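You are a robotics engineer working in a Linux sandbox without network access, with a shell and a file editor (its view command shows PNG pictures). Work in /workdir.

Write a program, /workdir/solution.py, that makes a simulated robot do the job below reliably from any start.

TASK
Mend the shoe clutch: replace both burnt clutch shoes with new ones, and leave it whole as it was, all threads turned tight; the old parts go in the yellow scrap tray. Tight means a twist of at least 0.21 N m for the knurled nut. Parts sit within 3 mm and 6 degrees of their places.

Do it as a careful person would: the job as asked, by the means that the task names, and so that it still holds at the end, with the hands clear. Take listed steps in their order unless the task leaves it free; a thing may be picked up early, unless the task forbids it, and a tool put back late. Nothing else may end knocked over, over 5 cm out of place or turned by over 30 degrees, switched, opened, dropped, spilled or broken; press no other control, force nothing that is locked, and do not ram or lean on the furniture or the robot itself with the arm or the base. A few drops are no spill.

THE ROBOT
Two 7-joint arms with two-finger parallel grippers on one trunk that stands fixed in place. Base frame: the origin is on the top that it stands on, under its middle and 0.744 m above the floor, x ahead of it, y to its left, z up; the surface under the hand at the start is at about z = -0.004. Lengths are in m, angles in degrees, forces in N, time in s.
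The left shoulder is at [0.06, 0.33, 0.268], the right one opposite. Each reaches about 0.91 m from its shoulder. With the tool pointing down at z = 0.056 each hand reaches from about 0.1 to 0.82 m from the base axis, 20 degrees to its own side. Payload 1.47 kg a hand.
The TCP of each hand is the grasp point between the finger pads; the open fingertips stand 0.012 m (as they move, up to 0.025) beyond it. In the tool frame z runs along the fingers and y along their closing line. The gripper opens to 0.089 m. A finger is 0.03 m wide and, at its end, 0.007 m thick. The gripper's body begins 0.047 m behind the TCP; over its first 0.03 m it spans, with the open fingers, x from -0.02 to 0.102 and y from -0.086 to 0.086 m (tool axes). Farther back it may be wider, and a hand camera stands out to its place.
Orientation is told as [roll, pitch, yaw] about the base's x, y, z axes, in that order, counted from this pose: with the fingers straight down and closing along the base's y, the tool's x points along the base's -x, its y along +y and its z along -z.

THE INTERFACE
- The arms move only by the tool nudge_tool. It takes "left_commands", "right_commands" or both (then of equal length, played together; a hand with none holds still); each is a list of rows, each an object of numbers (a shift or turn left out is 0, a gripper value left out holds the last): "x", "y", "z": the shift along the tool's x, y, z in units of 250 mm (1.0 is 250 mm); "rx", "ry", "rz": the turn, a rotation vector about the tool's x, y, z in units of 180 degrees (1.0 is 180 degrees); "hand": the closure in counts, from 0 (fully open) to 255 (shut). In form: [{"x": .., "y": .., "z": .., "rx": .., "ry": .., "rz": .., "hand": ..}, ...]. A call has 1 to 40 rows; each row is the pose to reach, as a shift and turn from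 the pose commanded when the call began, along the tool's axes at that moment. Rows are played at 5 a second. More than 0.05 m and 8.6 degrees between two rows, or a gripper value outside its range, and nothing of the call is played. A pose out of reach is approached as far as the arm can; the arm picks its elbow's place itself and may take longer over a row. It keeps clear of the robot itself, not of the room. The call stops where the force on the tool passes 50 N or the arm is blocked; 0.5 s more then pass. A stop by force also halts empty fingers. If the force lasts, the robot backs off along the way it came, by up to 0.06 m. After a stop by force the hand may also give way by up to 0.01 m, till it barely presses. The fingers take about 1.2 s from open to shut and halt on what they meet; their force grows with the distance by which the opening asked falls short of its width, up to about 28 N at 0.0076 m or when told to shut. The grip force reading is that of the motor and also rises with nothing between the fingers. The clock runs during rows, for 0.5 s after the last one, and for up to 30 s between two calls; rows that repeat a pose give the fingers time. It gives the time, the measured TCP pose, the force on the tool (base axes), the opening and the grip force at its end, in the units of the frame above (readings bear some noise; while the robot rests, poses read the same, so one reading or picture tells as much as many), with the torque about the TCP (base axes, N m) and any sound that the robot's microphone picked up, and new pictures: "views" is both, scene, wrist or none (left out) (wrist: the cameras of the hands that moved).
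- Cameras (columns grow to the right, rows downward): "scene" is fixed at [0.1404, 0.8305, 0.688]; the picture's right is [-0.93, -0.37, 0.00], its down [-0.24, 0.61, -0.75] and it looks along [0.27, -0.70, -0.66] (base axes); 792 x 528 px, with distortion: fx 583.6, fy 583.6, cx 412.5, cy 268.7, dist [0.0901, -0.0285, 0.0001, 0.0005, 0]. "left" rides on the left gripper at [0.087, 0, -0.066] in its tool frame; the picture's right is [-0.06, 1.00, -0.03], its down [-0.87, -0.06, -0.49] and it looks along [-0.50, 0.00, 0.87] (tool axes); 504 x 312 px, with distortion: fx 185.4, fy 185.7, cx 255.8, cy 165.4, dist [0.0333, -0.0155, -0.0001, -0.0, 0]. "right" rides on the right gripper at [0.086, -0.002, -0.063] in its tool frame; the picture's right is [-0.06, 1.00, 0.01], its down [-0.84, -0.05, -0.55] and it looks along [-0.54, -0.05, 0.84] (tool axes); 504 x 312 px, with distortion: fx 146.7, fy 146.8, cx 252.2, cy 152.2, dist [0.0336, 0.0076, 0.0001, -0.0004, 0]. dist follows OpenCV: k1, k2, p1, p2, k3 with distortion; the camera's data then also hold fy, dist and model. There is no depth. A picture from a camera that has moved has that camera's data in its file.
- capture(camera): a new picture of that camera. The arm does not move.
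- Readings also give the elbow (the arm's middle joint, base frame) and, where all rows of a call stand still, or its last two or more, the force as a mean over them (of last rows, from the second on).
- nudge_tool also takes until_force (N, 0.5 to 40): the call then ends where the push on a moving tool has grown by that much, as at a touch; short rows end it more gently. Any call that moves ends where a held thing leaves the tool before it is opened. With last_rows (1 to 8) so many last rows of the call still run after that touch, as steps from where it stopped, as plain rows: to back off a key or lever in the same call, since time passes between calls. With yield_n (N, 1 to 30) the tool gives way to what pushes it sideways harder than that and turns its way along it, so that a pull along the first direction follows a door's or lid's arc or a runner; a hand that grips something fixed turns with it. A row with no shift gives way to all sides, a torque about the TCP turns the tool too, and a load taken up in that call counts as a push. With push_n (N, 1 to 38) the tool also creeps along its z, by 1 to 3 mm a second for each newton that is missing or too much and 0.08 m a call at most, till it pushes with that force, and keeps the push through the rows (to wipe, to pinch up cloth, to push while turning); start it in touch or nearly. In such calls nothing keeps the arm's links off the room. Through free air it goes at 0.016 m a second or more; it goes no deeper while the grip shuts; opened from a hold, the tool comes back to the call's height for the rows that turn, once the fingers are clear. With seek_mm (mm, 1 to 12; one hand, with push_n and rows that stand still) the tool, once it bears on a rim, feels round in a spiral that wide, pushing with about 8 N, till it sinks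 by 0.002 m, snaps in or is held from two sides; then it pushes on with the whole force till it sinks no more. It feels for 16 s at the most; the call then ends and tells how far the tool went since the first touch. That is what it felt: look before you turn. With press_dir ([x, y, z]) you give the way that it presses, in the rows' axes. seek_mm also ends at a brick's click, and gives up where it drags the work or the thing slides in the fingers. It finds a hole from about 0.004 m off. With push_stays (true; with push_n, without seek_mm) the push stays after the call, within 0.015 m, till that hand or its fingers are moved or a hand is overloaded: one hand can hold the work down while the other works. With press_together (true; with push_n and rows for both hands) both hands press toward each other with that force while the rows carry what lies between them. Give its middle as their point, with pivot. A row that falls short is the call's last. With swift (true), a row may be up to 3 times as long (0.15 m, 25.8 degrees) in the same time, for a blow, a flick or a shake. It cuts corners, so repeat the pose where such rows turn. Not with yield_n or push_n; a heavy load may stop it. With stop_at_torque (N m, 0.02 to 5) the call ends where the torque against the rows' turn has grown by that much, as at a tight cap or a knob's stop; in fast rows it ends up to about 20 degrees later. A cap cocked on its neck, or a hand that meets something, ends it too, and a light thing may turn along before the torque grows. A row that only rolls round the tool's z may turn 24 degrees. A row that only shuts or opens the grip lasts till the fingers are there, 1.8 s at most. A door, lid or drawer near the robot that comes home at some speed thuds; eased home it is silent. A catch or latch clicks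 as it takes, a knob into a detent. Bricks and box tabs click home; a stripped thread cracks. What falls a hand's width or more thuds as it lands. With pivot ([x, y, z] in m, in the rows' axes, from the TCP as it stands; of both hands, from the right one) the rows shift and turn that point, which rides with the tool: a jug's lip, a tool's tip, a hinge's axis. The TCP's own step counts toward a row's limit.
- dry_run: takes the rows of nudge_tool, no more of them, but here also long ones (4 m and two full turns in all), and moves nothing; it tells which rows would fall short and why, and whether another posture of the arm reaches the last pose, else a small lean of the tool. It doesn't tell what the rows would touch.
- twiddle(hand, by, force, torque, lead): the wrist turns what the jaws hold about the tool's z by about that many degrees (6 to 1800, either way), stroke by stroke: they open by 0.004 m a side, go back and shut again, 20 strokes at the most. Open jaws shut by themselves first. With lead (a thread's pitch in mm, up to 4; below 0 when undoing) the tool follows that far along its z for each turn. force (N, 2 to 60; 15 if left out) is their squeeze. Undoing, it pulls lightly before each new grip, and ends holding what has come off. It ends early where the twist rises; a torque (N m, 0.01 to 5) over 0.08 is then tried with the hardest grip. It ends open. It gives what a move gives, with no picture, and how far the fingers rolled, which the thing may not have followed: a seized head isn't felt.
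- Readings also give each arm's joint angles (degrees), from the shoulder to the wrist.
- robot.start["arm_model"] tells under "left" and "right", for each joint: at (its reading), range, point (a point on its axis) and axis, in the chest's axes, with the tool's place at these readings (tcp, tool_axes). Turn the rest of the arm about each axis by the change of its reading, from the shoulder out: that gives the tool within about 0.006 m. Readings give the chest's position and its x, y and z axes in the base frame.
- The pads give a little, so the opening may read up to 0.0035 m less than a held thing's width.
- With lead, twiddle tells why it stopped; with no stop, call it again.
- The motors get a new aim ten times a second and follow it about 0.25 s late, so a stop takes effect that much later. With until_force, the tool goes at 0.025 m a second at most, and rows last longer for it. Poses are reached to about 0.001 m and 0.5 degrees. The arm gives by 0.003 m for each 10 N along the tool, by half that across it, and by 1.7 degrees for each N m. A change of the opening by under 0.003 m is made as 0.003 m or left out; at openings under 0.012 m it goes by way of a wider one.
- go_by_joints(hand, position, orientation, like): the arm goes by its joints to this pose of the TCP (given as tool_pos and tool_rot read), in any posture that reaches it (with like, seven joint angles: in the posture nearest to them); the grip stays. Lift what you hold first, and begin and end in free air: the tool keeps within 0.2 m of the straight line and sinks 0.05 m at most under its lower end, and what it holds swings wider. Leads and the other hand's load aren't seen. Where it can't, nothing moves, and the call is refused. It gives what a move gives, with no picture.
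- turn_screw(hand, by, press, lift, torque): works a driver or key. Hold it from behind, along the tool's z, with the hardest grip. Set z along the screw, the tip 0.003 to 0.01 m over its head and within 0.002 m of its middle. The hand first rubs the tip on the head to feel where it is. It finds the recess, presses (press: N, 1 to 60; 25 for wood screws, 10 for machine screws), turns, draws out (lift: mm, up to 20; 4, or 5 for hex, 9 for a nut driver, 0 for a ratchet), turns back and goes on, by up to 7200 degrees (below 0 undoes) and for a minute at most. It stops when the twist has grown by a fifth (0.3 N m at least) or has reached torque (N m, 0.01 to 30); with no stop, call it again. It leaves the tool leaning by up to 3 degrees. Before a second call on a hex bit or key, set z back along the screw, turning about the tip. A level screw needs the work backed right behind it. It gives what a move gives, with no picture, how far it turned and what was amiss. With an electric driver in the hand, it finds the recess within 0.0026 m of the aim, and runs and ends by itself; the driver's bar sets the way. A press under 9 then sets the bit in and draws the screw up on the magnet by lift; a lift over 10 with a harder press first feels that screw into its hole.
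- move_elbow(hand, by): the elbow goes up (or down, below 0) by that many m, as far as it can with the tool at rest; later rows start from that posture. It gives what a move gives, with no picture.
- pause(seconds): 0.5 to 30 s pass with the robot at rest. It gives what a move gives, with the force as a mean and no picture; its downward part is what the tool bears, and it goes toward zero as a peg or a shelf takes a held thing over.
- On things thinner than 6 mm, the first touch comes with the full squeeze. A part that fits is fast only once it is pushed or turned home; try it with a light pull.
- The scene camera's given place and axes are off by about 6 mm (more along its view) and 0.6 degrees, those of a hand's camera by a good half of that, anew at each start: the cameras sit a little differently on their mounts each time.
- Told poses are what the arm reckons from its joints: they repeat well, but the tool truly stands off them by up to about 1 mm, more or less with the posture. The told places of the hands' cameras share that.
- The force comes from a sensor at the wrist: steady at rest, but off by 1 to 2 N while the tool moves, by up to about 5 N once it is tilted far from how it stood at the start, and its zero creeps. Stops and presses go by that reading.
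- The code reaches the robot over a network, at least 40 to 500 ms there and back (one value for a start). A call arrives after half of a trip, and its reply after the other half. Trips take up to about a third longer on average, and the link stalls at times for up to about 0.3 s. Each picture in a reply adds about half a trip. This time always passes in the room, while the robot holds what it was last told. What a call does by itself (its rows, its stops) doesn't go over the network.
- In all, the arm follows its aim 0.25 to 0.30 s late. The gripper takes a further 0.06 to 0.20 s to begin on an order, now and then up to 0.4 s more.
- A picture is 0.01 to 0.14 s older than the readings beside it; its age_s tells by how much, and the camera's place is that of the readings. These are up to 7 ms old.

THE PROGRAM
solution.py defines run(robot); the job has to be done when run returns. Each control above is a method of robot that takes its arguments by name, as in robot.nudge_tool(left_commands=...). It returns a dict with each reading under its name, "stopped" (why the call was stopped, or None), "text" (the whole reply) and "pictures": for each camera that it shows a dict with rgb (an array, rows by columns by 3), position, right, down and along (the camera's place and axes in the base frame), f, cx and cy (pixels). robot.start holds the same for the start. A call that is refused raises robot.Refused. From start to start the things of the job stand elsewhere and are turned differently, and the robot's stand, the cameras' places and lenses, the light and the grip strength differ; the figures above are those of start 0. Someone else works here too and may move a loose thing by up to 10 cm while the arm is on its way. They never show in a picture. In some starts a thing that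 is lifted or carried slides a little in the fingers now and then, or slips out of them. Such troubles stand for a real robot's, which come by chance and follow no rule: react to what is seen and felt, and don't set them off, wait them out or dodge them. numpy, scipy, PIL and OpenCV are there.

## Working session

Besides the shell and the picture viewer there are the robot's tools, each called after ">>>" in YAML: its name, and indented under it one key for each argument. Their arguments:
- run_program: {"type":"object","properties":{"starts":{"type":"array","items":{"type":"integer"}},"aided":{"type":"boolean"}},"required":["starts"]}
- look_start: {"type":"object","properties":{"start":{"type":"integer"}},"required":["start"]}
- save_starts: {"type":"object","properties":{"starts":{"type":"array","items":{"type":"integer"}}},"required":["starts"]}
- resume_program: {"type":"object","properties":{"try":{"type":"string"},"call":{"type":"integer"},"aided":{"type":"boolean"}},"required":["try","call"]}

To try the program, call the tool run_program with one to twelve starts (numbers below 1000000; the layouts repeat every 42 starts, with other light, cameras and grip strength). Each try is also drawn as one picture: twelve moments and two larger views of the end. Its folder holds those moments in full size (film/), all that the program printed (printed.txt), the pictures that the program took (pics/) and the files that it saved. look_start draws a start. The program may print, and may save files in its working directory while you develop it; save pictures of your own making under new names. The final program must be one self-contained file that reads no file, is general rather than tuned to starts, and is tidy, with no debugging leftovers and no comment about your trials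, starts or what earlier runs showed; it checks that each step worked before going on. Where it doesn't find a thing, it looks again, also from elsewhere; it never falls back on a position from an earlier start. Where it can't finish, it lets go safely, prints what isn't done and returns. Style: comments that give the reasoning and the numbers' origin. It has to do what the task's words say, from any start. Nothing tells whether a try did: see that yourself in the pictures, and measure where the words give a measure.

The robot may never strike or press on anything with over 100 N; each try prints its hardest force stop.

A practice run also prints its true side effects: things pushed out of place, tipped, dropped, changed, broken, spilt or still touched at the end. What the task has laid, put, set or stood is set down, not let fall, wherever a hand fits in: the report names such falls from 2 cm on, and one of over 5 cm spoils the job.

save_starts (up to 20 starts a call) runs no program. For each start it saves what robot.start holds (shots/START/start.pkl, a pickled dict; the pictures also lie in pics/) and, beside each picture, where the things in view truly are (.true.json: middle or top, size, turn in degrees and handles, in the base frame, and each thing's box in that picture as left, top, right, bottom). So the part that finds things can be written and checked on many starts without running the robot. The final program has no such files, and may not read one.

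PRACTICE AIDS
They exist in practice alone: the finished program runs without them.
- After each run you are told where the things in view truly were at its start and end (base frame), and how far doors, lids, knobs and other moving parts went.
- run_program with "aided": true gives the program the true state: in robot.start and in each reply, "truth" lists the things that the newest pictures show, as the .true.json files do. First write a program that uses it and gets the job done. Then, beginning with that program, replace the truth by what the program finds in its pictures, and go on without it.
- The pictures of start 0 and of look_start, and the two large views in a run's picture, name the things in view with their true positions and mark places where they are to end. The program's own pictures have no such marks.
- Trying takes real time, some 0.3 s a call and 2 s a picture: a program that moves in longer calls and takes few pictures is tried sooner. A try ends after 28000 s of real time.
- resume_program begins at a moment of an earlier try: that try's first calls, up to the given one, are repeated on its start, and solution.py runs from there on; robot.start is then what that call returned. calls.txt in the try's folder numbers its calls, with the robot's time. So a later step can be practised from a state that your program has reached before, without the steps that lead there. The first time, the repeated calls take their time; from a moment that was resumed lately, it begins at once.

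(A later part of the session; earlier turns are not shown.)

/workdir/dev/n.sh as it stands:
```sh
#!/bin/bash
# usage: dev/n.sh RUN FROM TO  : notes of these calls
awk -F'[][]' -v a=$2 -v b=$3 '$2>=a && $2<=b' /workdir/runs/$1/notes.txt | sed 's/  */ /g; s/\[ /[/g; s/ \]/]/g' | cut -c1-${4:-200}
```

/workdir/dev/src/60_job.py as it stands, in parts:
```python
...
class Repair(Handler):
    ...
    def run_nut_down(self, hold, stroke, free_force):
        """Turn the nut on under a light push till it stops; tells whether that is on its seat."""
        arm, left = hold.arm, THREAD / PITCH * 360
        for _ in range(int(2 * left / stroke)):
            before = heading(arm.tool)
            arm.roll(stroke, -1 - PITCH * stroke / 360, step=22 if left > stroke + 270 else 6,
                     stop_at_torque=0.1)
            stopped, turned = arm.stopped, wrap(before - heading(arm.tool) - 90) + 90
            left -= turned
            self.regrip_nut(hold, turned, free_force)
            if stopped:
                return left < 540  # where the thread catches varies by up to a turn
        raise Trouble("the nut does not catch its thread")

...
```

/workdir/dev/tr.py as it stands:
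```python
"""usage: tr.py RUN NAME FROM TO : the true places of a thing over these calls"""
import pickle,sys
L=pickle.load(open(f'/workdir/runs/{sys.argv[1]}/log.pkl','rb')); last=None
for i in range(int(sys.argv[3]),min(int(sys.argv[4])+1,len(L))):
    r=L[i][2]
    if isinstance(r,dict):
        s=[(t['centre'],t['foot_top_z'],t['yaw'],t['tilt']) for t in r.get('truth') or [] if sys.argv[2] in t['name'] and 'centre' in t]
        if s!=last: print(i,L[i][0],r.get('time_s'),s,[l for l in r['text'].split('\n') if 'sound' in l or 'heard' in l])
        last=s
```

>>> run_program:
  starts: [1037,1038,1039,1040,1041,1042,1043,1044,1045,1046,1047,1048]
  aided: true

```text
start 1037: the program ran to its end; ended at 1644 s after 774 calls; force stops 0; side effects: none; picture: runs/033_start1037/film.png
truly, at the start (base frame, m): side plate middle [0.325, 0.212, 0.053], turned -102.0 degrees; clutch drum middle [0.326, 0.212, 0.052], turned -102.0 degrees; relined clutch shoe middle [0.197, 0.127, 0.002], turned 42.0 degrees; relined clutch shoe middle [0.307, -0.026, 0.002], turned 139.0 degrees; relined clutch shoe middle [0.291, 0.219, 0.036], turned 168.0 degrees; knurled nut middle [0.326, 0.212, 0.082], turned -102.0 degrees; burnt clutch shoe middle [0.348, 0.237, 0.036], turned 48.0 degrees; yellow scrap tray top [0.355, 0.519, -0.004], turned -112.0 degrees; leaflet middle [0.601, 0.037, 0.125], turned -104.0 degrees; yellow scrap tray middle [0.355, 0.519, 0.006], turned -112.0 degrees; wheel hood middle [0.188, -0.23, 0.064], turned -99.0 degrees
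truly, at the end (base frame, m): side plate middle [0.325, 0.212, 0.053], turned -101.0 degrees; clutch drum middle [0.325, 0.212, 0.052], turned -102.0 degrees; relined clutch shoe middle [0.349, 0.238, 0.036], turned 48.0 degrees; knurled nut middle [0.326, 0.212, 0.082], turned -126.0 degrees; burnt clutch shoe middle [0.333, 0.529, 0.006], turned -22.0 degrees; burnt clutch shoe middle [0.377, 0.511, 0.006], turned 158.0 degrees; yellow scrap tray top [0.356, 0.52, -0.004], turned -112.0 degrees; yellow scrap tray middle [0.356, 0.52, 0.006], turned -112.0 degrees; tool rest middle [0.232, -0.349, 0.032], turned -99.0 degrees; wheel hood middle [0.188, -0.23, 0.064], turned -99.0 degrees; leaflet middle [0.461, -0.686, 0.125], turned -102.0 degrees; peg holder middle [0.24, -0.294, 0.009], turned -99.0 degrees
The nut took 0.32 N m.
The clutch is mended.

start 1038: the program ran to its end; ended at 1894 s after 834 calls; force stops 0; side effects: none; picture: runs/033_start1038/film.png
truly, at the start (base frame, m): side plate middle [0.249, 0.145, 0.053], turned -136.0 degrees; clutch drum middle [0.249, 0.145, 0.052], turned -136.0 degrees; relined clutch shoe middle [0.156, 0.07, 0.002], turned 153.0 degrees; relined clutch shoe middle [-0.094, 0.068, 0.002], turned 29.0 degrees; knurled nut middle [0.249, 0.145, 0.082], turned -136.0 degrees; yellow scrap tray top [0.472, 0.358, -0.004], turned -142.0 degrees; leaflet middle [0.449, -0.045, 0.125], turned -130.0 degrees; yellow scrap tray middle [0.472, 0.358, 0.006], turned -142.0 degrees
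truly, at the end (base frame, m): side plate middle [0.249, 0.146, 0.053], turned -136.0 degrees; clutch drum middle [0.249, 0.145, 0.052], turned -135.0 degrees; relined clutch shoe middle [0.24, 0.112, 0.036], turned -106.0 degrees; relined clutch shoe middle [0.283, 0.154, 0.036], turned 14.0 degrees; knurled nut middle [0.249, 0.145, 0.082], turned 135.0 degrees; burnt clutch shoe middle [0.457, 0.377, 0.006], turned -53.0 degrees; burnt clutch shoe middle [0.488, 0.338, 0.006], turned 128.0 degrees; yellow scrap tray top [0.472, 0.358, -0.004], turned -142.0 degrees; leaflet middle [0.449, -0.045, 0.125], turned -130.0 degrees; yellow scrap tray middle [0.472, 0.358, 0.006], turned -142.0 degrees; wheel hood middle [-0.008, -0.169, 0.064], turned -151.0 degrees
Note: the burnt shoe slipped out of the fingers; looking for it.
Note: the nut slipped out of the fingers; looking for it.
Stopped: the nut and the drum do not go into their places. Not done: tighten the nut, check the tray.

start 1039: the program ran to its end; ended at 398 s after 159 calls; force stops 0; side effects: none; picture: runs/033_start1039/film.png
truly, at the start (base frame, m): side plate middle [0.216, 0.252, 0.055], turned -78.0 degrees; clutch drum middle [0.216, 0.253, 0.054], turned -78.0 degrees; relined clutch shoe middle [0.287, 0.06, 0.005], turned 32.0 degrees; relined clutch shoe middle [0.187, 0.002, 0.005], turned -174.0 degrees; knurled nut middle [0.216, 0.253, 0.084], turned -78.0 degrees; burnt clutch shoe middle [0.239, 0.228, 0.039], turned -48.0 degrees; burnt clutch shoe middle [0.226, 0.285, 0.039], turned 72.0 degrees; leaflet middle [0.433, 0.293, 0.128], turned -67.0 degrees; wheel hood middle [0.351, -0.193, 0.067], turned -77.0 degrees; yellow scrap tray middle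 [0.15, 0.531, 0.009], turned -70.0 degrees; peg holder middle [0.423, -0.233, 0.012], turned -77.0 degrees; tool rest middle [0.436, -0.286, 0.034], turned -77.0 degrees
truly, at the end (base frame, m): side plate middle [0.216, 0.252, 0.055], turned -78.0 degrees; clutch drum middle [-0.002, 0.125, 0.019], turned -60.0 degrees; relined clutch shoe middle [0.287, 0.06, 0.005], turned 32.0 degrees; relined clutch shoe middle [0.187, 0.002, 0.005], turned -174.0 degrees; relined clutch shoe middle [0.182, 0.245, 0.039], turned -168.0 degrees; knurled nut middle [0.124, 0.111, 0.001], turned 82.0 degrees; burnt clutch shoe middle [0.239, 0.228, 0.039], turned -48.0 degrees; burnt clutch shoe middle [0.226, 0.285, 0.039], turned 72.0 degrees; yellow scrap tray top [0.15, 0.531, -0.001], turned -70.0 degrees; leaflet middle [0.433, 0.293, 0.128], turned -67.0 degrees; wheel hood middle [0.351, -0.193, 0.067], turned -77.0 degrees
Stopped: no hand has room to move the side plate. Not done: take off the side plate, find the burnt shoes, lay the burnt shoes in the tray, fit the new shoes, put back the side plate, put back the drum, tighten the nut, check the tray.

start 1040: the program ran to its end; ended at 1447 s after 626 calls; force stops 0; side effects: none; picture: runs/033_start1040/film.png
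truly, at the start (base frame, m): side plate middle [0.265, 0.143, 0.054], turned -80.0 degrees; clutch drum middle [0.266, 0.144, 0.053], turned -80.0 degrees; relined clutch shoe middle [0.164, 0.053, 0.004], turned 111.0 degrees; relined clutch shoe middle [0.196, -0.218, 0.004], turned 96.0 degrees; relined clutch shoe middle [0.231, 0.138, 0.038], turned -170.0 degrees; knurled nut middle [0.266, 0.144, 0.083], turned -80.0 degrees; burnt clutch shoe middle [0.287, 0.118, 0.038], turned -50.0 degrees; burnt clutch shoe middle [0.277, 0.175, 0.038], turned 70.0 degrees; yellow scrap tray top [0.197, 0.419, -0.002], turned -71.0 degrees; leaflet middle [0.549, 0.11, 0.127], turned -98.0 degrees; yellow scrap tray middle [0.197, 0.419, 0.008], turned -71.0 degrees; wheel hood middle [0.375, -0.295, 0.066], turned -81.0 degrees
truly, at the end (base frame, m): side plate middle [0.265, 0.144, 0.054], turned -81.0 degrees; clutch drum middle [0.266, 0.144, 0.053], turned -81.0 degrees; relined clutch shoe middle [0.278, 0.177, 0.038], turned 70.0 degrees; relined clutch shoe middle [0.288, 0.117, 0.038], turned -51.0 degrees; relined clutch shoe middle [0.231, 0.138, 0.038], turned -170.0 degrees; knurled nut middle [0.266, 0.144, 0.091], turned -153.0 degrees; burnt clutch shoe middle [0.171, 0.411, 0.008], turned 20.0 degrees; burnt clutch shoe middle [0.219, 0.429, 0.008], turned 18.0 degrees; yellow scrap tray top [0.197, 0.419, -0.002], turned -71.0 degrees; leaflet middle [0.549, 0.11, 0.127], turned -98.0 degrees; yellow scrap tray middle [0.197, 0.419, 0.008], turned -71.0 degrees
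Stopped: the jaws have missed the nut. Not done: tighten the nut, check the tray.

start 1041: the program ran to its end; ended at 1804 s after 832 calls; force stops 0; side effects: none; picture: runs/033_start1041/film.png
truly, at the start (base frame, m): side plate middle [0.195, 0.275, 0.057], turned -80.0 degrees; clutch drum middle [0.195, 0.275, 0.056], turned -80.0 degrees; relined clutch shoe middle [0.207, 0.039, 0.007], turned 3.0 degrees; relined clutch shoe middle [0.237, 0.16, 0.007], turned -84.0 degrees; knurled nut middle [0.195, 0.275, 0.086], turned -80.0 degrees; yellow scrap tray top [0.118, 0.58, 0.001], turned -70.0 degrees; leaflet middle [0.46, 0.335, 0.129], turned -100.0 degrees; wheel hood middle [0.277, -0.226, 0.068], turned -32.0 degrees; tool rest middle [0.403, -0.232, 0.036], turned -32.0 degrees; peg holder middle [0.357, -0.203, 0.014], turned -32.0 degrees; yellow scrap tray middle [0.118, 0.58, 0.011], turned -70.0 degrees
truly, at the end (base frame, m): side plate middle [0.195, 0.275, 0.057], turned -80.0 degrees; clutch drum middle [0.196, 0.276, 0.056], turned -81.0 degrees; relined clutch shoe middle [0.207, 0.308, 0.041], turned 70.0 degrees; relined clutch shoe middle [0.218, 0.248, 0.041], turned -51.0 degrees; relined clutch shoe middle [0.161, 0.269, 0.041], turned -170.0 degrees; knurled nut middle [0.195, 0.275, 0.086], turned -157.0 degrees; burnt clutch shoe middle [0.093, 0.57, 0.011], turned 20.0 degrees; burnt clutch shoe middle [0.14, 0.588, 0.011], turned 21.0 degrees; yellow scrap tray top [0.118, 0.58, 0.001], turned -70.0 degrees; leaflet middle [0.46, 0.335, 0.129], turned -100.0 degrees; yellow scrap tray middle [0.118, 0.58, 0.011], turned -70.0 degrees
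Note: the nut slipped out of the fingers; looking for it.
Stopped: the nut and the drum do not go into their places. Not done: tighten the nut, check the tray.

start 1042: the program ran to its end; ended at 1651 s after 707 calls; force stops 0; side effects: none; picture: runs/033_start1042/film.png
truly, at the start (base frame, m): side plate middle [0.271, 0.175, 0.052], turned -87.0 degrees; clutch drum middle [0.272, 0.176, 0.051], turned -87.0 degrees; relined clutch shoe middle [0.247, 0.05, 0.001], turned -162.0 degrees; relined clutch shoe middle [0.138, 0.158, 0.001], turned -55.0 degrees; relined clutch shoe middle [0.237, 0.174, 0.035], turned -177.0 degrees; knurled nut middle [0.272, 0.176, 0.081], turned -87.0 degrees; burnt clutch shoe middle [0.287, 0.206, 0.035], turned 63.0 degrees; yellow scrap tray top [0.223, 0.478, -0.005], turned -87.0 degrees; leaflet middle [0.515, 0.167, 0.124], turned -89.0 degrees; wheel hood middle [0.297, -0.241, 0.063], turned -69.0 degrees; yellow scrap tray middle [0.223, 0.478, 0.005], turned -87.0 degrees
truly, at the end (base frame, m): side plate middle [0.272, 0.176, 0.052], turned -87.0 degrees; clutch drum middle [0.272, 0.175, 0.051], turned -89.0 degrees; relined clutch shoe middle [0.288, 0.207, 0.035], turned 63.0 degrees; relined clutch shoe middle [0.291, 0.147, 0.035], turned -57.0 degrees; relined clutch shoe middle [0.237, 0.174, 0.035], turned -176.0 degrees; knurled nut middle [0.272, 0.176, 0.088], turned 106.0 degrees; burnt clutch shoe middle [0.198, 0.478, 0.005], turned 3.0 degrees; burnt clutch shoe middle [0.247, 0.48, 0.005], turned -176.0 degrees; yellow scrap tray top [0.223, 0.478, -0.005], turned -87.0 degrees; leaflet middle [0.515, 0.167, 0.124], turned -89.0 degrees; yellow scrap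 tray middle [0.223, 0.478, 0.005], turned -87.0 degrees
Note: the drum slipped out of the fingers; looking for it.
Note: the nut slipped out of the fingers; looking for it.
Stopped: the nut is not to be seen. Not done: tighten the nut, check the tray.

start 1043: the program ran to its end; ended at 1643 s after 657 calls; force stops 0; side effects: none; picture: runs/033_start1043/film.png
truly, at the start (base frame, m): side plate middle [0.234, 0.28, 0.055], turned -89.0 degrees; clutch drum middle [0.234, 0.281, 0.054], turned -89.0 degrees; relined clutch shoe middle [0.273, 0.417, 0.005], turned -41.0 degrees; relined clutch shoe middle [0.237, 0.148, 0.005], turned 119.0 degrees; knurled nut middle [0.234, 0.281, 0.084], turned -89.0 degrees; burnt clutch shoe middle [0.251, 0.252, 0.039], turned -59.0 degrees; yellow scrap tray top [0.201, 0.585, -0.001], turned -77.0 degrees; leaflet middle [0.485, 0.402, 0.127], turned -94.0 degrees; yellow scrap tray middle [0.201, 0.585, 0.009], turned -77.0 degrees; wheel hood middle [0.222, -0.181, 0.066], turned -48.0 degrees; tool rest middle [0.341, -0.222, 0.034], turned -48.0 degrees; peg holder middle [0.305, -0.181, 0.012], turned -48.0 degrees
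truly, at the end (base frame, m): side plate middle [0.234, 0.281, 0.055], turned -90.0 degrees; clutch drum middle [0.234, 0.281, 0.054], turned -90.0 degrees; relined clutch shoe middle [0.252, 0.251, 0.039], turned -60.0 degrees; relined clutch shoe middle [0.252, 0.312, 0.039], turned 60.0 degrees; relined clutch shoe middle [0.199, 0.28, 0.039], turned -179.0 degrees; knurled nut middle [0.234, 0.28, 0.092], turned -27.0 degrees; burnt clutch shoe middle [0.224, 0.59, 0.009], turned -167.0 degrees; burnt clutch shoe middle [0.177, 0.58, 0.009], turned 13.0 degrees; yellow scrap tray top [0.201, 0.585, -0.001], turned -77.0 degrees; leaflet middle [0.485, 0.402, 0.127], turned -94.0 degrees; yellow scrap tray middle [0.201, 0.585, 0.009], turned -77.0 degrees
(forced retry)
Stopped: the jaws have missed the nut. Not done: tighten the nut, check the tray.

start 1044: the program ran to its end; ended at 1704 s after 726 calls; force stops 0; side effects: none; picture: runs/033_start1044/film.png
truly, at the start (base frame, m): side plate middle [0.229, 0.153, 0.056], turned -89.0 degrees; clutch drum middle [0.23, 0.153, 0.055], turned -89.0 degrees; relined clutch shoe middle [0.24, -0.109, 0.006], turned 109.0 degrees; relined clutch shoe middle [0.165, 0.014, 0.006], turned 61.0 degrees; relined clutch shoe middle [0.195, 0.152, 0.04], turned -179.0 degrees; knurled nut middle [0.23, 0.153, 0.085], turned -89.0 degrees; burnt clutch shoe middle [0.247, 0.124, 0.04], turned -59.0 degrees; burnt clutch shoe middle [0.246, 0.182, 0.04], turned 61.0 degrees; yellow scrap tray top [0.195, 0.458, 0.0], turned -100.0 degrees; leaflet middle [0.511, 0.184, 0.128], turned -80.0 degrees; yellow scrap tray middle [0.195, 0.458, 0.01], turned -100.0 degrees
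truly, at the end (base frame, m): side plate middle [0.23, 0.153, 0.056], turned -89.0 degrees; clutch drum middle [0.23, 0.153, 0.055], turned -89.0 degrees; relined clutch shoe middle [0.248, 0.123, 0.04], turned -59.0 degrees; relined clutch shoe middle [0.247, 0.183, 0.04], turned 61.0 degrees; knurled nut middle [0.23, 0.153, 0.085], turned 119.0 degrees; burnt clutch shoe middle [0.17, 0.462, 0.01], turned -10.0 degrees; burnt clutch shoe middle [0.218, 0.455, 0.01], turned -10.0 degrees; yellow scrap tray top [0.195, 0.458, 0.0], turned -100.0 degrees; yellow scrap tray middle [0.195, 0.458, 0.01], turned -100.0 degrees; wheel hood middle [0.234, -0.31, 0.068], turned -100.0 degrees; tool rest middle [0.276, -0.429, 0.035], turned -100.0 degrees; peg holder middle [0.285, -0.375, 0.013], turned -100.0 degrees
The nut took 0.36 N m.
The clutch is mended.

start 1045: the program ran to its end; ended at 1673 s after 771 calls; force stops 0; side effects: none; picture: runs/033_start1045/film.png
truly, at the start (base frame, m): side plate middle [0.225, 0.285, 0.056], turned -79.0 degrees; clutch drum middle [0.226, 0.286, 0.055], turned -79.0 degrees; relined clutch shoe middle [0.253, 0.104, 0.006], turned 11.0 degrees; relined clutch shoe middle [0.131, 0.007, 0.006], turned 178.0 degrees; knurled nut middle [0.226, 0.286, 0.085], turned -79.0 degrees; burnt clutch shoe middle [0.247, 0.26, 0.04], turned -49.0 degrees; wheel hood middle [0.295, -0.162, 0.068], turned -75.0 degrees; leaflet middle [0.496, 0.256, 0.129], turned -77.0 degrees; yellow scrap tray middle [0.184, 0.572, 0.01], turned -90.0 degrees; peg holder middle [0.368, -0.199, 0.013], turned -75.0 degrees; tool rest middle [0.383, -0.252, 0.035], turned -75.0 degrees
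truly, at the end (base frame, m): side plate middle [0.225, 0.286, 0.056], turned -79.0 degrees; clutch drum middle [0.226, 0.286, 0.055], turned -79.0 degrees; relined clutch shoe middle [0.237, 0.319, 0.04], turned 72.0 degrees; relined clutch shoe middle [0.249, 0.26, 0.04], turned -49.0 degrees; relined clutch shoe middle [0.191, 0.279, 0.04], turned -169.0 degrees; knurled nut middle [0.226, 0.286, 0.085], turned 17.0 degrees; burnt clutch shoe middle [0.159, 0.572, 0.01], turned 0.0 degrees; burnt clutch shoe middle [0.206, 0.572, 0.01], turned 1.0 degrees; yellow scrap tray top [0.184, 0.572, 0.0], turned -90.0 degrees; leaflet middle [0.496, 0.256, 0.129], turned -77.0 degrees; yellow scrap tray middle [0.184, 0.572, 0.01], turned -90.0 degrees
Stopped: the nut and the drum do not go into their places. Not done: tighten the nut, check the tray.

start 1046: the program ran to its end; ended at 1671 s after 714 calls; force stops 0; side effects: none; picture: runs/033_start1046/film.png
truly, at the start (base frame, m): side plate middle [0.242, 0.12, 0.055], turned -95.0 degrees; clutch drum middle [0.242, 0.12, 0.054], turned -95.0 degrees; relined clutch shoe middle [0.297, -0.047, 0.004], turned 170.0 degrees; relined clutch shoe middle [0.202, -0.098, 0.004], turned -47.0 degrees; relined clutch shoe middle [0.207, 0.123, 0.038], turned 175.0 degrees; knurled nut middle [0.242, 0.12, 0.084], turned -95.0 degrees; burnt clutch shoe middle [0.262, 0.148, 0.038], turned 55.0 degrees; yellow scrap tray top [0.242, 0.415, -0.002], turned -85.0 degrees; yellow scrap tray middle [0.242, 0.415, 0.008], turned -85.0 degrees; leaflet middle [0.519, 0.005, 0.127], turned -104.0 degrees
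truly, at the end (base frame, m): side plate middle [0.242, 0.12, 0.055], turned -95.0 degrees; clutch drum middle [0.242, 0.12, 0.054], turned -95.0 degrees; relined clutch shoe middle [0.263, 0.148, 0.038], turned 55.0 degrees; relined clutch shoe middle [0.257, 0.089, 0.038], turned -65.0 degrees; relined clutch shoe middle [0.207, 0.124, 0.038], turned 176.0 degrees; knurled nut middle [0.242, 0.12, 0.084], turned 98.0 degrees; burnt clutch shoe middle [0.217, 0.413, 0.008], turned 5.0 degrees; burnt clutch shoe middle [0.266, 0.417, 0.008], turned 5.0 degrees; yellow scrap tray top [0.242, 0.415, -0.002], turned -85.0 degrees; leaflet middle [0.519, 0.005, 0.127], turned -104.0 degrees; yellow scrap tray middle [0.242, 0.415, 0.008], turned -85.0 degrees
Stopped: the nut and the drum do not go into their places. Not done: tighten the nut, check the tray.

start 1047: the program ran to its end; ended at 1770 s after 741 calls; force stops 0; side effects: none; picture: runs/033_start1047/film.png
truly, at the start (base frame, m): side plate middle [0.273, 0.155, 0.051], turned -139.0 degrees; clutch drum middle [0.274, 0.155, 0.05], turned -139.0 degrees; relined clutch shoe middle [0.138, 0.221, 0.001], turned -149.0 degrees; relined clutch shoe middle [0.157, 0.081, 0.001], turned -141.0 degrees; relined clutch shoe middle [0.251, 0.182, 0.035], turned 131.0 degrees; knurled nut middle [0.274, 0.155, 0.08], turned -139.0 degrees; yellow scrap tray top [0.485, 0.354, -0.005], turned -134.0 degrees; leaflet middle [0.425, -0.059, 0.124], turned -152.0 degrees; yellow scrap tray middle [0.485, 0.354, 0.005], turned -134.0 degrees
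truly, at the end (base frame, m): side plate middle [0.273, 0.156, 0.051], turned -139.0 degrees; clutch drum middle [0.273, 0.155, 0.05], turned -139.0 degrees; relined clutch shoe middle [0.262, 0.123, 0.035], turned -109.0 degrees; relined clutch shoe middle [0.308, 0.162, 0.035], turned 12.0 degrees; relined clutch shoe middle [0.251, 0.181, 0.035], turned 131.0 degrees; knurled nut middle [0.274, 0.155, 0.08], turned -178.0 degrees; burnt clutch shoe middle [0.501, 0.341, 0.005], turned -44.0 degrees; burnt clutch shoe middle [0.472, 0.371, 0.005], turned 137.0 degrees; yellow scrap tray top [0.485, 0.354, -0.005], turned -134.0 degrees; leaflet middle [0.425, -0.059, 0.124], turned -152.0 degrees; yellow scrap tray middle [0.485, 0.354, 0.005], turned -134.0 degrees; wheel hood middle [-0.044, -0.105, 0.063], turned -137.0 degrees
Note: the burnt shoe slipped out of the fingers; looking for it.
Note: the new shoe slipped out of the fingers; looking for it.
Stopped: the nut and the drum do not go into their places. Not done: tighten the nut, check the tray.

start 1048: the program ran to its end; ended at 1547 s after 709 calls; force stops 0; side effects: none; picture: runs/033_start1048/film.png
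truly, at the start (base frame, m): side plate middle [0.256, 0.185, 0.051], turned -84.0 degrees; clutch drum middle [0.257, 0.185, 0.05], turned -84.0 degrees; relined clutch shoe middle [0.245, -0.013, 0.0], turned -128.0 degrees; relined clutch shoe middle [0.315, 0.07, 0.0], turned 19.0 degrees; knurled nut middle [0.257, 0.185, 0.08], turned -84.0 degrees; burnt clutch shoe middle [0.27, 0.216, 0.034], turned 66.0 degrees; yellow scrap tray top [0.242, 0.483, -0.006], turned -93.0 degrees; wheel hood middle [0.29, -0.178, 0.062], turned -85.0 degrees; yellow scrap tray middle [0.242, 0.483, 0.004], turned -93.0 degrees; leaflet middle [0.545, 0.139, 0.123], turned -91.0 degrees
truly, at the end (base frame, m): side plate middle [0.256, 0.185, 0.051], turned -84.0 degrees; clutch drum middle [0.257, 0.186, 0.05], turned -84.0 degrees; relined clutch shoe middle [0.278, 0.157, 0.034], turned -54.0 degrees; relined clutch shoe middle [0.271, 0.218, 0.034], turned 66.0 degrees; relined clutch shoe middle [0.222, 0.182, 0.034], turned -174.0 degrees; knurled nut middle [0.257, 0.185, 0.08], turned 81.0 degrees; burnt clutch shoe middle [0.217, 0.485, 0.004], turned -3.0 degrees; burnt clutch shoe middle [0.268, 0.482, 0.004], turned 178.0 degrees; yellow scrap tray top [0.242, 0.483, -0.006], turned -93.0 degrees; leaflet middle [0.545, 0.139, 0.123], turned -91.0 degrees; yellow scrap tray middle [0.242, 0.483, 0.004], turned -93.0 degrees; wheel hood middle [0.29, -0.178, 0.062], turned -85.0 degrees
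Stopped: the nut and the drum do not go into their places. Not done: tighten the nut, check the tray.
```

```bash
cd /workdir; cp -r dev/src dev/src_033; grep -h -B1 "ASTRAY" runs/033_*/notes.txt | grep -v "^--" | sed 's/  */ /g' | cut -c1-140 | grep "nut" | head -50
```

```text
[384] t=817.1 track nut True [ 3.02 1.59 3.15 -0. ] ev 0.57 | true-est [-1.9 -2.52 -3.6 ] yaw 0.2 tilt 0
[384] t=817.1 ASTRAY nut True [ 3.02 1.59 3.15 0. 0. -0. ]
[578] t=1231.2 track nut True [ 3.48 -1.2 3.54 -0. ] ev 0.70 | true-est [-3.24 0.32 -4.08] yaw -0.1 tilt 0
[578] t=1231.2 ASTRAY nut True [ 3.48 -1.2 3.54 -0. 0. -0. ]
[765] t=1631.4 track nut True [ 2.25 -0.66 0. -0. ] ev 0.59 | true-est [-1.88 0.32 -0.54] yaw 0.2 tilt 0
[765] t=1631.4 ASTRAY nut False [ 2.25 -0.66 0. 0. 0. -0. ]
[391] t=919.1 track nut True [ 2.26 3.12 3.17 -0. ] ev 0.77 | true-est [ 0.14 -4.03 -3.81] yaw -0.2 tilt 0
[391] t=919.1 ASTRAY nut True [ 2.26 3.12 3.17 -0. 0. -0. ]
[551] t=1278.6 track nut True [-1.41 3.44 3.06 -0. ] ev 0.67 | true-est [ 2.19 -1.98 -3.57] yaw 0.4 tilt 0
[551] t=1278.6 ASTRAY nut True [-1.41 3.44 3.06 -0. -0. -0. ]
[831] t=1888.4 track nut True [-0.44 3.46 2.95 -0. ] ev 0.68 | true-est [ 1.65 -2.36 -3.59] yaw -0.2 tilt 0
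[831] t=1888.4 ASTRAY nut True [-0.44 3.46 2.95 -0. 0. -0. ]
[365] t=837.4 track nut True [ 2.07 3.18 3.1 -0. ] ev 0.73 | true-est [ 1.04 -3.24 -3.29] yaw -0.2 tilt 0
[365] t=837.4 ASTRAY nut True [ 2.07 3.18 3.1 -0. -0. -0. ]
[544] t=1248.0 track nut True [ 1.97 3.47 3.79 -0. ] ev 0.70 | true-est [ 1.35 -3.49 -3.9 ] yaw -0.1 tilt 0
[544] t=1248.0 ASTRAY nut True [ 1.97 3.47 3.79 -0. -0. -0. ]
[387] t=855.1 track nut True [ 2.32 2.76 3.7 -0. ] ev 0.53 | true-est [ 0.06 -4.43 -2.41] yaw -0.5 tilt 0
[387] t=855.1 ASTRAY nut True [ 2.32 2.76 3.7 -0. 0. -0. ]
[585] t=1277.9 track nut True [ 3.12 0.83 3.39 -0. ] ev 0.55 | true-est [-2.41 -3.45 -2.39] yaw -0.5 tilt 0
[585] t=1277.9 ASTRAY nut True [ 3.12 0.83 3.39 -0. 0. -0. ]
[829] t=1798.4 track nut True [ 2.76 3.07 3.78 -0. ] ev 0.58 | true-est [-0.02 -4.6 -2.63] yaw -0.4 tilt 0
[829] t=1798.4 ASTRAY nut True [ 2.76 3.07 3.78 -0. 0. -0. ]
[355] t=798.2 track nut True [-1.58 3.85 4.16 -0. ] ev 0.70 | true-est [ 3.18 -2.55 -3.83] yaw 0.4 tilt 0
[355] t=798.2 ASTRAY nut True [-1.58 3.85 4.16 0. -0. -0. ]
[570] t=1328.3 track nut True [-0.64 3.31 2.54 -0. ] ev 0.72 | true-est [ 2.12 -1.63 -2.38] yaw -0.5 tilt 0
[570] t=1328.3 ASTRAY nut True [-0.64 3.31 2.54 -0. -0. -0. ]
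[551] t=1370.9 track nut True [ 1.61 3.95 3.65 -0. ] ev 0.76 | true-est [-0.17 -3.06 -3.37] yaw 0.0 tilt 0
[551] t=1370.9 ASTRAY nut True [ 1.61 3.95 3.65 -0. 0. -0. ]
[372] t=884.7 track nut True [-0.47 2.3 2.79 -0. ] ev 0.57 | true-est [ 1.29 -2.31 -2.73] yaw 0.0 tilt 0
[372] t=884.7 ASTRAY nut True [-0.47 2.3 2.79 0. 0. -0. ]
[529] t=1254.5 track nut True [-1.75 2.45 2.71 -0. ] ev 0.72 | true-est [ 2.82 -1.75 -3. ] yaw 0.2 tilt 0
[529] t=1254.5 ASTRAY nut True [-1.75 2.45 2.71 -0. -0. -0. ]
[718] t=1688.1 track nut True [-1.13 2.14 0. -0. ] ev 0.54 | true-est [ 2.37 -1.65 -0.51] yaw 0.1 tilt 0
[718] t=1688.1 ASTRAY nut False [-1.13 2.14 0. -0. -0. -0. ]
[392] t=861.9 track nut True [ 2.29 2.79 3.68 -0. ] ev 0.58 | true-est [ 0.53 -3.56 -4.15] yaw 0.2 tilt 0
[392] t=861.9 ASTRAY nut True [ 2.29 2.79 3.68 0. 0. -0. ]
[566] t=1241.1 track nut True [ 0.22 4.09 4.08 -0. ] ev 0.56 | true-est [ 2.93 -3.65 -4.48] yaw 0.4 tilt 0
[566] t=1241.1 ASTRAY nut True [ 0.22 4.09 4.08 0. 0. -0. ]
[768] t=1667.9 track nut True [ 3.47 1.22 4.16 -0. ] ev 0.50 | true-est [-1.2 -3.84 -4.57] yaw 0.3 tilt 0
[768] t=1667.9 ASTRAY nut True [ 3.47 1.22 4.16 0. -0. -0. ]
[352] t=814.2 track nut True [-1.97 2.66 2.86 -0. ] ev 0.77 | true-est [ 2.67 -2.18 -3.21] yaw 0.5 tilt 0
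[352] t=814.2 ASTRAY nut True [-1.97 2.66 2.86 -0. -0. -0. ]
[518] t=1208.1 track nut True [-1.96 2.79 3.11 -0. ] ev 0.79 | true-est [ 2.44 -2.54 -3.68] yaw 0.3 tilt 0
[518] t=1208.1 ASTRAY nut True [-1.96 2.79 3.11 -0. -0. -0. ]
[711] t=1664.5 track nut True [-1.99 2.78 0. -0. ] ev 0.54 | true-est [ 2.39 -1.78 -0.51] yaw -0.4 tilt 0
[711] t=1664.5 ASTRAY nut True [-1.99 2.78 0. -0. -0. -0. ]
[408] t=982.9 track nut True [ 0.4 3.32 2.87 -0. ] ev 0.69 | true-est [ 2.14 -2.86 -3.43] yaw 0.1 tilt 0
[408] t=982.9 ASTRAY nut True [ 0.4 3.32 2.87 -0. 0. -0. ]
[584] t=1390.7 track nut True [ 2. 3.14 3.28 -0. ] ev 0.75 | true-est [ 1.02 -3.8 -3.86] yaw -0.1 tilt 0
[584] t=1390.7 ASTRAY nut True [ 2. 3.14 3.28 -0. -0. -0. ]
```

```bash
cd /workdir && grep -h "ASTRAY drum" runs/033_*/notes.txt | sed 's/.*ASTRAY drum//; s/[][]//g' | awk '{d=sqrt($2*$2+$3*$3+$4*$4); if(d>m)m=d; if($7*$7>y*y)y=$7; n++; if($1=="True")t++} END{print n,t,m,y}'; f(){ dev/n.sh $1 $2 $3 | sed 's/  */ /g; s/0\. 0\. //g; s/None//; s/stop_at_torque/sat/' | cut -c1-150; }; f 033_start1040 600 624; python3 dev/tr.py 033_start1040 knurled 600 626 | cut -c1-90
```

```text
30  1.09124 -2.24
[600] t=1388.3 play right 3 [0. 0.] 42 {} -> z 119.90 gap 42.20 F [-0.8 0.5 0.8] T -0.03 j7 -82.30 
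[601] t=1391.5 play right 12 [4.74 175.]  {} -> z 116.00 gap 42.20 F [-0.6 0.4 0.8] T -0.02 j7 86.60 
[602] t=1393.6 play right 3 [0. 0.] 20 {} -> z 115.80 gap 29.60 F [-2.3 -4.2 2.7] T -0.02 j7 86.50 
[603] t=1396.8 play right 12 [-2.61 -175.]  {} -> z 118.30 gap 30.00 F [-4.3 -3.5 2.] T -0.26 j7 -82.30 
[604] t=1398.1 play right 2 [0.01 -0. -6. 0. -0. 0.]  {'until_force': 5} -> z 118.30 gap 30.00 F [-1.3 -0.8 0.] T -0.07 j7 -82.40 STOP
[605] t=1399.8 play right 3 [0. 0.] 42 {} -> z 118.20 gap 42.20 F [-0.8 0.4 0.8] T -0.03 j7 -82.40 
[606] t=1402.9 play right 12 [1.82 175.]  {} -> z 116.50 gap 42.20 F [-0.6 0.4 0.8] T -0.03 j7 85.80 
[607] t=1404.9 play right 3 [0. 0.] 20 {} -> z 116.50 gap 29.60 F [-1. -0.5 1.2] T -0.02 j7 85.80 
[608] t=1406.0 play right 2 [0.08 -0.83 -0.01 --0.]  {} -> z 116.50 gap 29.60 F [-2.1 -3.3 2.4] T -0.02 j7 85.80 
[609] t=1409.2 play right 12 [-2.61 -175.]  {} -> z 119.50 gap 30.00 F [-3.4 -3. 2.4] T -0.26 j7 -82.10 
[610] t=1410.5 play right 2 [0.02 -0.05 -6. -0.]  {'until_force': 5} -> z 119.50 gap 30.00 F [-2.3 -0.7 0.5] T -0.03 j7 -82.20 STOP
[611] t=1412.3 play right 3 [0. 0.] 42 {} -> z 119.40 gap 42.20 F [-0.9 0.5 1.] T -0.02 j7 -82.20 
[612] t=1415.4 play right 12 [2.41 175.]  {} -> z 117.10 gap 42.20 F [-0.8 0.6 0.8] T -0.02 j7 86.10 
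[613] t=1417.4 play right 3 [0. 0.] 20 {} -> z 116.90 gap 30.00 F [-1.7 -1.8 1.3] T -0.03 j7 86.10 
[614] t=1418.5 play right 2 [0.04 -0.61 -0. -0. -0. -0.]  {} -> z 116.90 gap 30.00 F [-2.6 -3.7 2.4] T -0.04 j7 86.20 
[615] t=1421.6 play right 12 [-2.61 -175.]  {} -> z 118.10 gap 30.00 F [7.3 -6.5 -0.8] T -0.01 j7 -81.90 
[616] t=1423.8 play right 3 [0. 0.] 42 {} -> z 118.10 gap 42.20 F [-0.6 0.3 0.7] T -0.03 j7 -81.80 
[617] t=1427.0 play right 12 [0.41 175.]  {} -> z 119.30 gap 42.20 F [-0.9 0.6 0.9] T -0.02 j7 86.00 
[618] t=1428.9 play right 3 [0. 0.] 20 {} -> z 118.70 gap 29.30 F [-1.8 -1.9 0.8] T -0.04 j7 86.40 
[619] t=1430.0 play right 2 [0.03 -0.59 --0. -0.]  {} -> z 118.70 gap 29.30 F [-1.7 -1.9 0.8] T -0.04 j7 86.40 
[620] t=1433.2 play right 12 [-2.61 -175.]  {} -> z 120.50 gap 29.30 F [7.6 -7. -0.5] T -0.01 j7 -81.80 
[621] t=1435.3 play right 3 [0. 0.] 42 {} -> z 120.60 gap 41.40 F [-0.8 0.4 0.8] T -0.02 j7 -81.80 
[622] t=1438.5 play right 12 [2.2 175.]  {} -> z 119.70 gap 41.40 F [-0.7 0.4 0.7] T -0.03 j7 86.10 
[623] t=1440.4 play right 3 [0. 0.] 20 {} -> z 122.50 gap 19.80 F [-0.9 -0.4 5.5] T -0.03 j7 86.20 
[624] t=1442.1 play left 3 [0. 0.] 53.70 {} -> z 400.30 gap 53.60 F [0.1 -0.4 -0.3] T 0.01 j7 -0.30 
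600 nudge_tool 1388.3 [([0.266, 0.144, 0.091], [0.084, 0.097], -142.0, 0)] []
603 nudge_tool 1396.8 [([0.266, 0.144, 0.091], [0.084, 0.097], -141.0, 0)] []
610 nudge_tool 1410.5 [([0.266, 0.144, 0.091], [0.084, 0.098], -140.0, 0)] []
611 nudge_tool 1412.3 [([0.266, 0.144, 0.091], [0.084, 0.097], -137.0, 0)] []
615 nudge_tool 1421.6 [([0.265, 0.144, 0.092], [0.085, 0.099], 37.0, 1)] []
616 nudge_tool 1423.8 [([0.266, 0.144, 0.091], [0.084, 0.097], 36.0, 0)] []
618 nudge_tool 1428.9 [([0.266, 0.144, 0.091], [0.084, 0.098], 34.0, 0)] []
620 nudge_tool 1433.2 [([0.265, 0.144, 0.093], [0.086, 0.1], -152.0, 2)] []
621 nudge_tool 1435.3 [([0.266, 0.144, 0.091], [0.084, 0.097], -153.0, 0)] []
```

```bash
cd /workdir && f(){ dev/n.sh $1 $2 $3 | sed 's/  */ /g; s/0\. 0\. //g; s/None//; s/stop_at_torque/sat/' | cut -c1-150; }; f 033_start1043 640 654; python3 dev/tr.py 033_start1043 knurled 636 657 | cut -c1-90; echo; f 033_start1042 672 705 | grep -v " play "; python3 dev/tr.py 033_start1042 knurled 672 707 | cut -c1-90
```

```text
[640] t=1598.5 play right 3 [0. 0.] 42 {} -> z 121.30 gap 42.00 F [0.3 -0.7 0.2] T -0.03 j7 -47.20 
[641] t=1601.8 play right 12 [2. 175.]  {} -> z 119.20 gap 42.00 F [0.4 -0.6 0.2] T -0.03 j7 115.40 
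[642] t=1603.8 play right 3 [0. 0.] 20 {} -> z 118.60 gap 29.30 F [-2.4 -4.7 1.6] T -0.01 j7 115.40 
[643] t=1607.2 play right 12 [-2.61 -175.]  {} -> z 122.10 gap 29.30 F [-5. 0. -0.8] T -0.04 j7 -47.70 
[644] t=1609.5 play right 3 [0. 0.] 42 {} -> z 122.10 gap 41.60 F [0. -0.9 0.2] T -0.03 j7 -48.00 
[645] t=1612.7 play right 12 [2. 175.]  {} -> z 119.60 gap 41.60 F [0. -1. 0.3] T -0.03 j7 115.40 
[646] t=1614.8 play right 3 [0. 0.] 20 {} -> z 119.10 gap 29.60 F [-2.3 -4.6 1.5] T -0.02 j7 115.40 
[647] t=1618.0 play right 12 [-2.61 -175.]  {} -> z 122.70 gap 29.60 F [-3.8 -0.2 -0.1] T -0.04 j7 -47.40 
[648] t=1620.3 play right 3 [0. 0.] 42 {} -> z 122.60 gap 41.60 F [0.2 -0.6 0.8] T -0.04 j7 -47.70 
[649] t=1623.5 play right 12 [2. 175.]  {} -> z 120.20 gap 41.60 F [0.3 -0.8 0.5] T -0.03 j7 115.50 
[650] t=1625.6 play right 3 [0. 0.] 20 {} -> z 119.80 gap 29.60 F [-1.9 -4.5 1.4] T -0.02 j7 115.50 
[651] t=1628.8 play right 12 [-2.61 -175.]  {} -> z 123.10 gap 29.60 F [-3.7 -0.9 -0.8] T -0.03 j7 -47.50 
[652] t=1631.1 play right 3 [0. 0.] 42 {} -> z 123.10 gap 42.00 F [0.5 -1. 0.6] T -0.03 j7 -47.70 
[653] t=1634.3 play right 12 [2. 175.]  {} -> z 120.70 gap 42.00 F [0.1 -0.6 0.3] T -0.03 j7 115.40 
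[654] t=1636.1 play right 3 [0. 0.] 20 {} -> z 123.50 gap 19.90 F [-0.2 -0.6 3.6] T -0.03 j7 115.40 
636 nudge_tool 1588.0 [([0.234, 0.281, 0.092], [0.085, 0.098], -21.0, 0)] []
639 nudge_tool 1596.7 [([0.235, 0.281, 0.095], [0.087, 0.103], 155.0, 4)] []
640 nudge_tool 1598.5 [([0.234, 0.281, 0.092], [0.085, 0.098], 161.0, 0)] []
642 nudge_tool 1603.8 [([0.234, 0.281, 0.092], [0.085, 0.098], 162.0, 0)] []
643 nudge_tool 1607.2 [([0.235, 0.281, 0.095], [0.088, 0.102], -22.0, 2)] []
644 nudge_tool 1609.5 [([0.234, 0.281, 0.092], [0.085, 0.098], -19.0, 0)] []
646 nudge_tool 1614.8 [([0.234, 0.281, 0.092], [0.085, 0.098], -18.0, 0)] []
647 nudge_tool 1618.0 [([0.235, 0.281, 0.095], [0.088, 0.103], 157.0, 2)] []
648 nudge_tool 1620.3 [([0.234, 0.281, 0.092], [0.085, 0.098], 158.0, 0)] []
650 nudge_tool 1625.6 [([0.234, 0.281, 0.092], [0.085, 0.098], 157.0, 0)] []
651 nudge_tool 1628.8 [([0.235, 0.281, 0.095], [0.087, 0.102], -27.0, 3)] []
652 nudge_tool 1631.1 [([0.234, 0.281, 0.092], [0.085, 0.098], -27.0, 0)] []
654 nudge_tool 1636.1 [([0.234, 0.281, 0.092], [0.085, 0.098], -28.0, 0)] []
656 nudge_tool 1639.4 [([0.234, 0.28, 0.092], [0.085, 0.099], -27.0, 2)] []
657 nudge_tool 1642.5 [([0.234, 0.28, 0.092], [0.085, 0.098], -27.0, 0)] []

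[675] t=1582.7 track tray True [-0.73 0.25 -0. 0.21] ev 0.86 | true-est [0.45 -1.47 0.33] yaw 0.0 tilt 0
[675] t=1582.7 track burnt shoe True [0.32 -0.35 0. 0.09] ev 0.69 | true-est [2.17 0.03 0.33] yaw -0.1 tilt 0
[675] t=1582.7 track burnt shoe True [-0.32 0.24 0. -0.11] ev 0.71 | true-est [-1.22 0.23 0.33] yaw 0.3 tilt 0
[679] t=1591.9 track tray True [-1.23 1.82 -0. -0.46] ev 0.89 | true-est [2.21 -0.15 0.33] yaw 0.5 tilt 0
[679] t=1591.9 track burnt shoe True [0.1 0.12 0. -0.13] ev 0.70 | true-est [2.26 0.16 0.33] yaw 0.0 tilt 0
[679] t=1591.9 track burnt shoe True [-0.22 -0.18 0. 0.06] ev 0.70 | true-est [-1.01 0.42 0.33] yaw 0.3 tilt 0
[696] t=1623.7 track tray True [2.94 0.78 0. 0.35] ev 0.91
[696] t=1623.7 track burnt shoe True [-0.48 -1.8 0. 1.97] ev 0.64 | true-est [1.91 -1.66 0.33] yaw -2.0 tilt 0
[696] t=1623.7 track burnt shoe True [0.07 2.21 0. -0.74] ev 0.67 | true-est [-0.97 -1.8 0.33] yaw 1.0 tilt 0
[704] t=1644.7 track tray True [0.33 -2.85 -0. -0.08] ev 0.84 | true-est [0.28 -3.52 0.33] yaw 0.2 tilt 0
[704] t=1644.7 track burnt shoe True [0.11 1.18 -0. -1.58] ev 0.70 | true-est [1.89 -0.48 0.33] yaw -0.4 tilt 0
[704] t=1644.7 track burnt shoe True [0.36 -1.52 -0. 0.43] ev 0.73 | true-est [-1.38 -0.29 0.33] yaw 0.6 tilt 0
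672 go_by_joints 1578.2 [([0.272, 0.176, 0.088], [0.082, 0.095], 106.0, 0)] []
```

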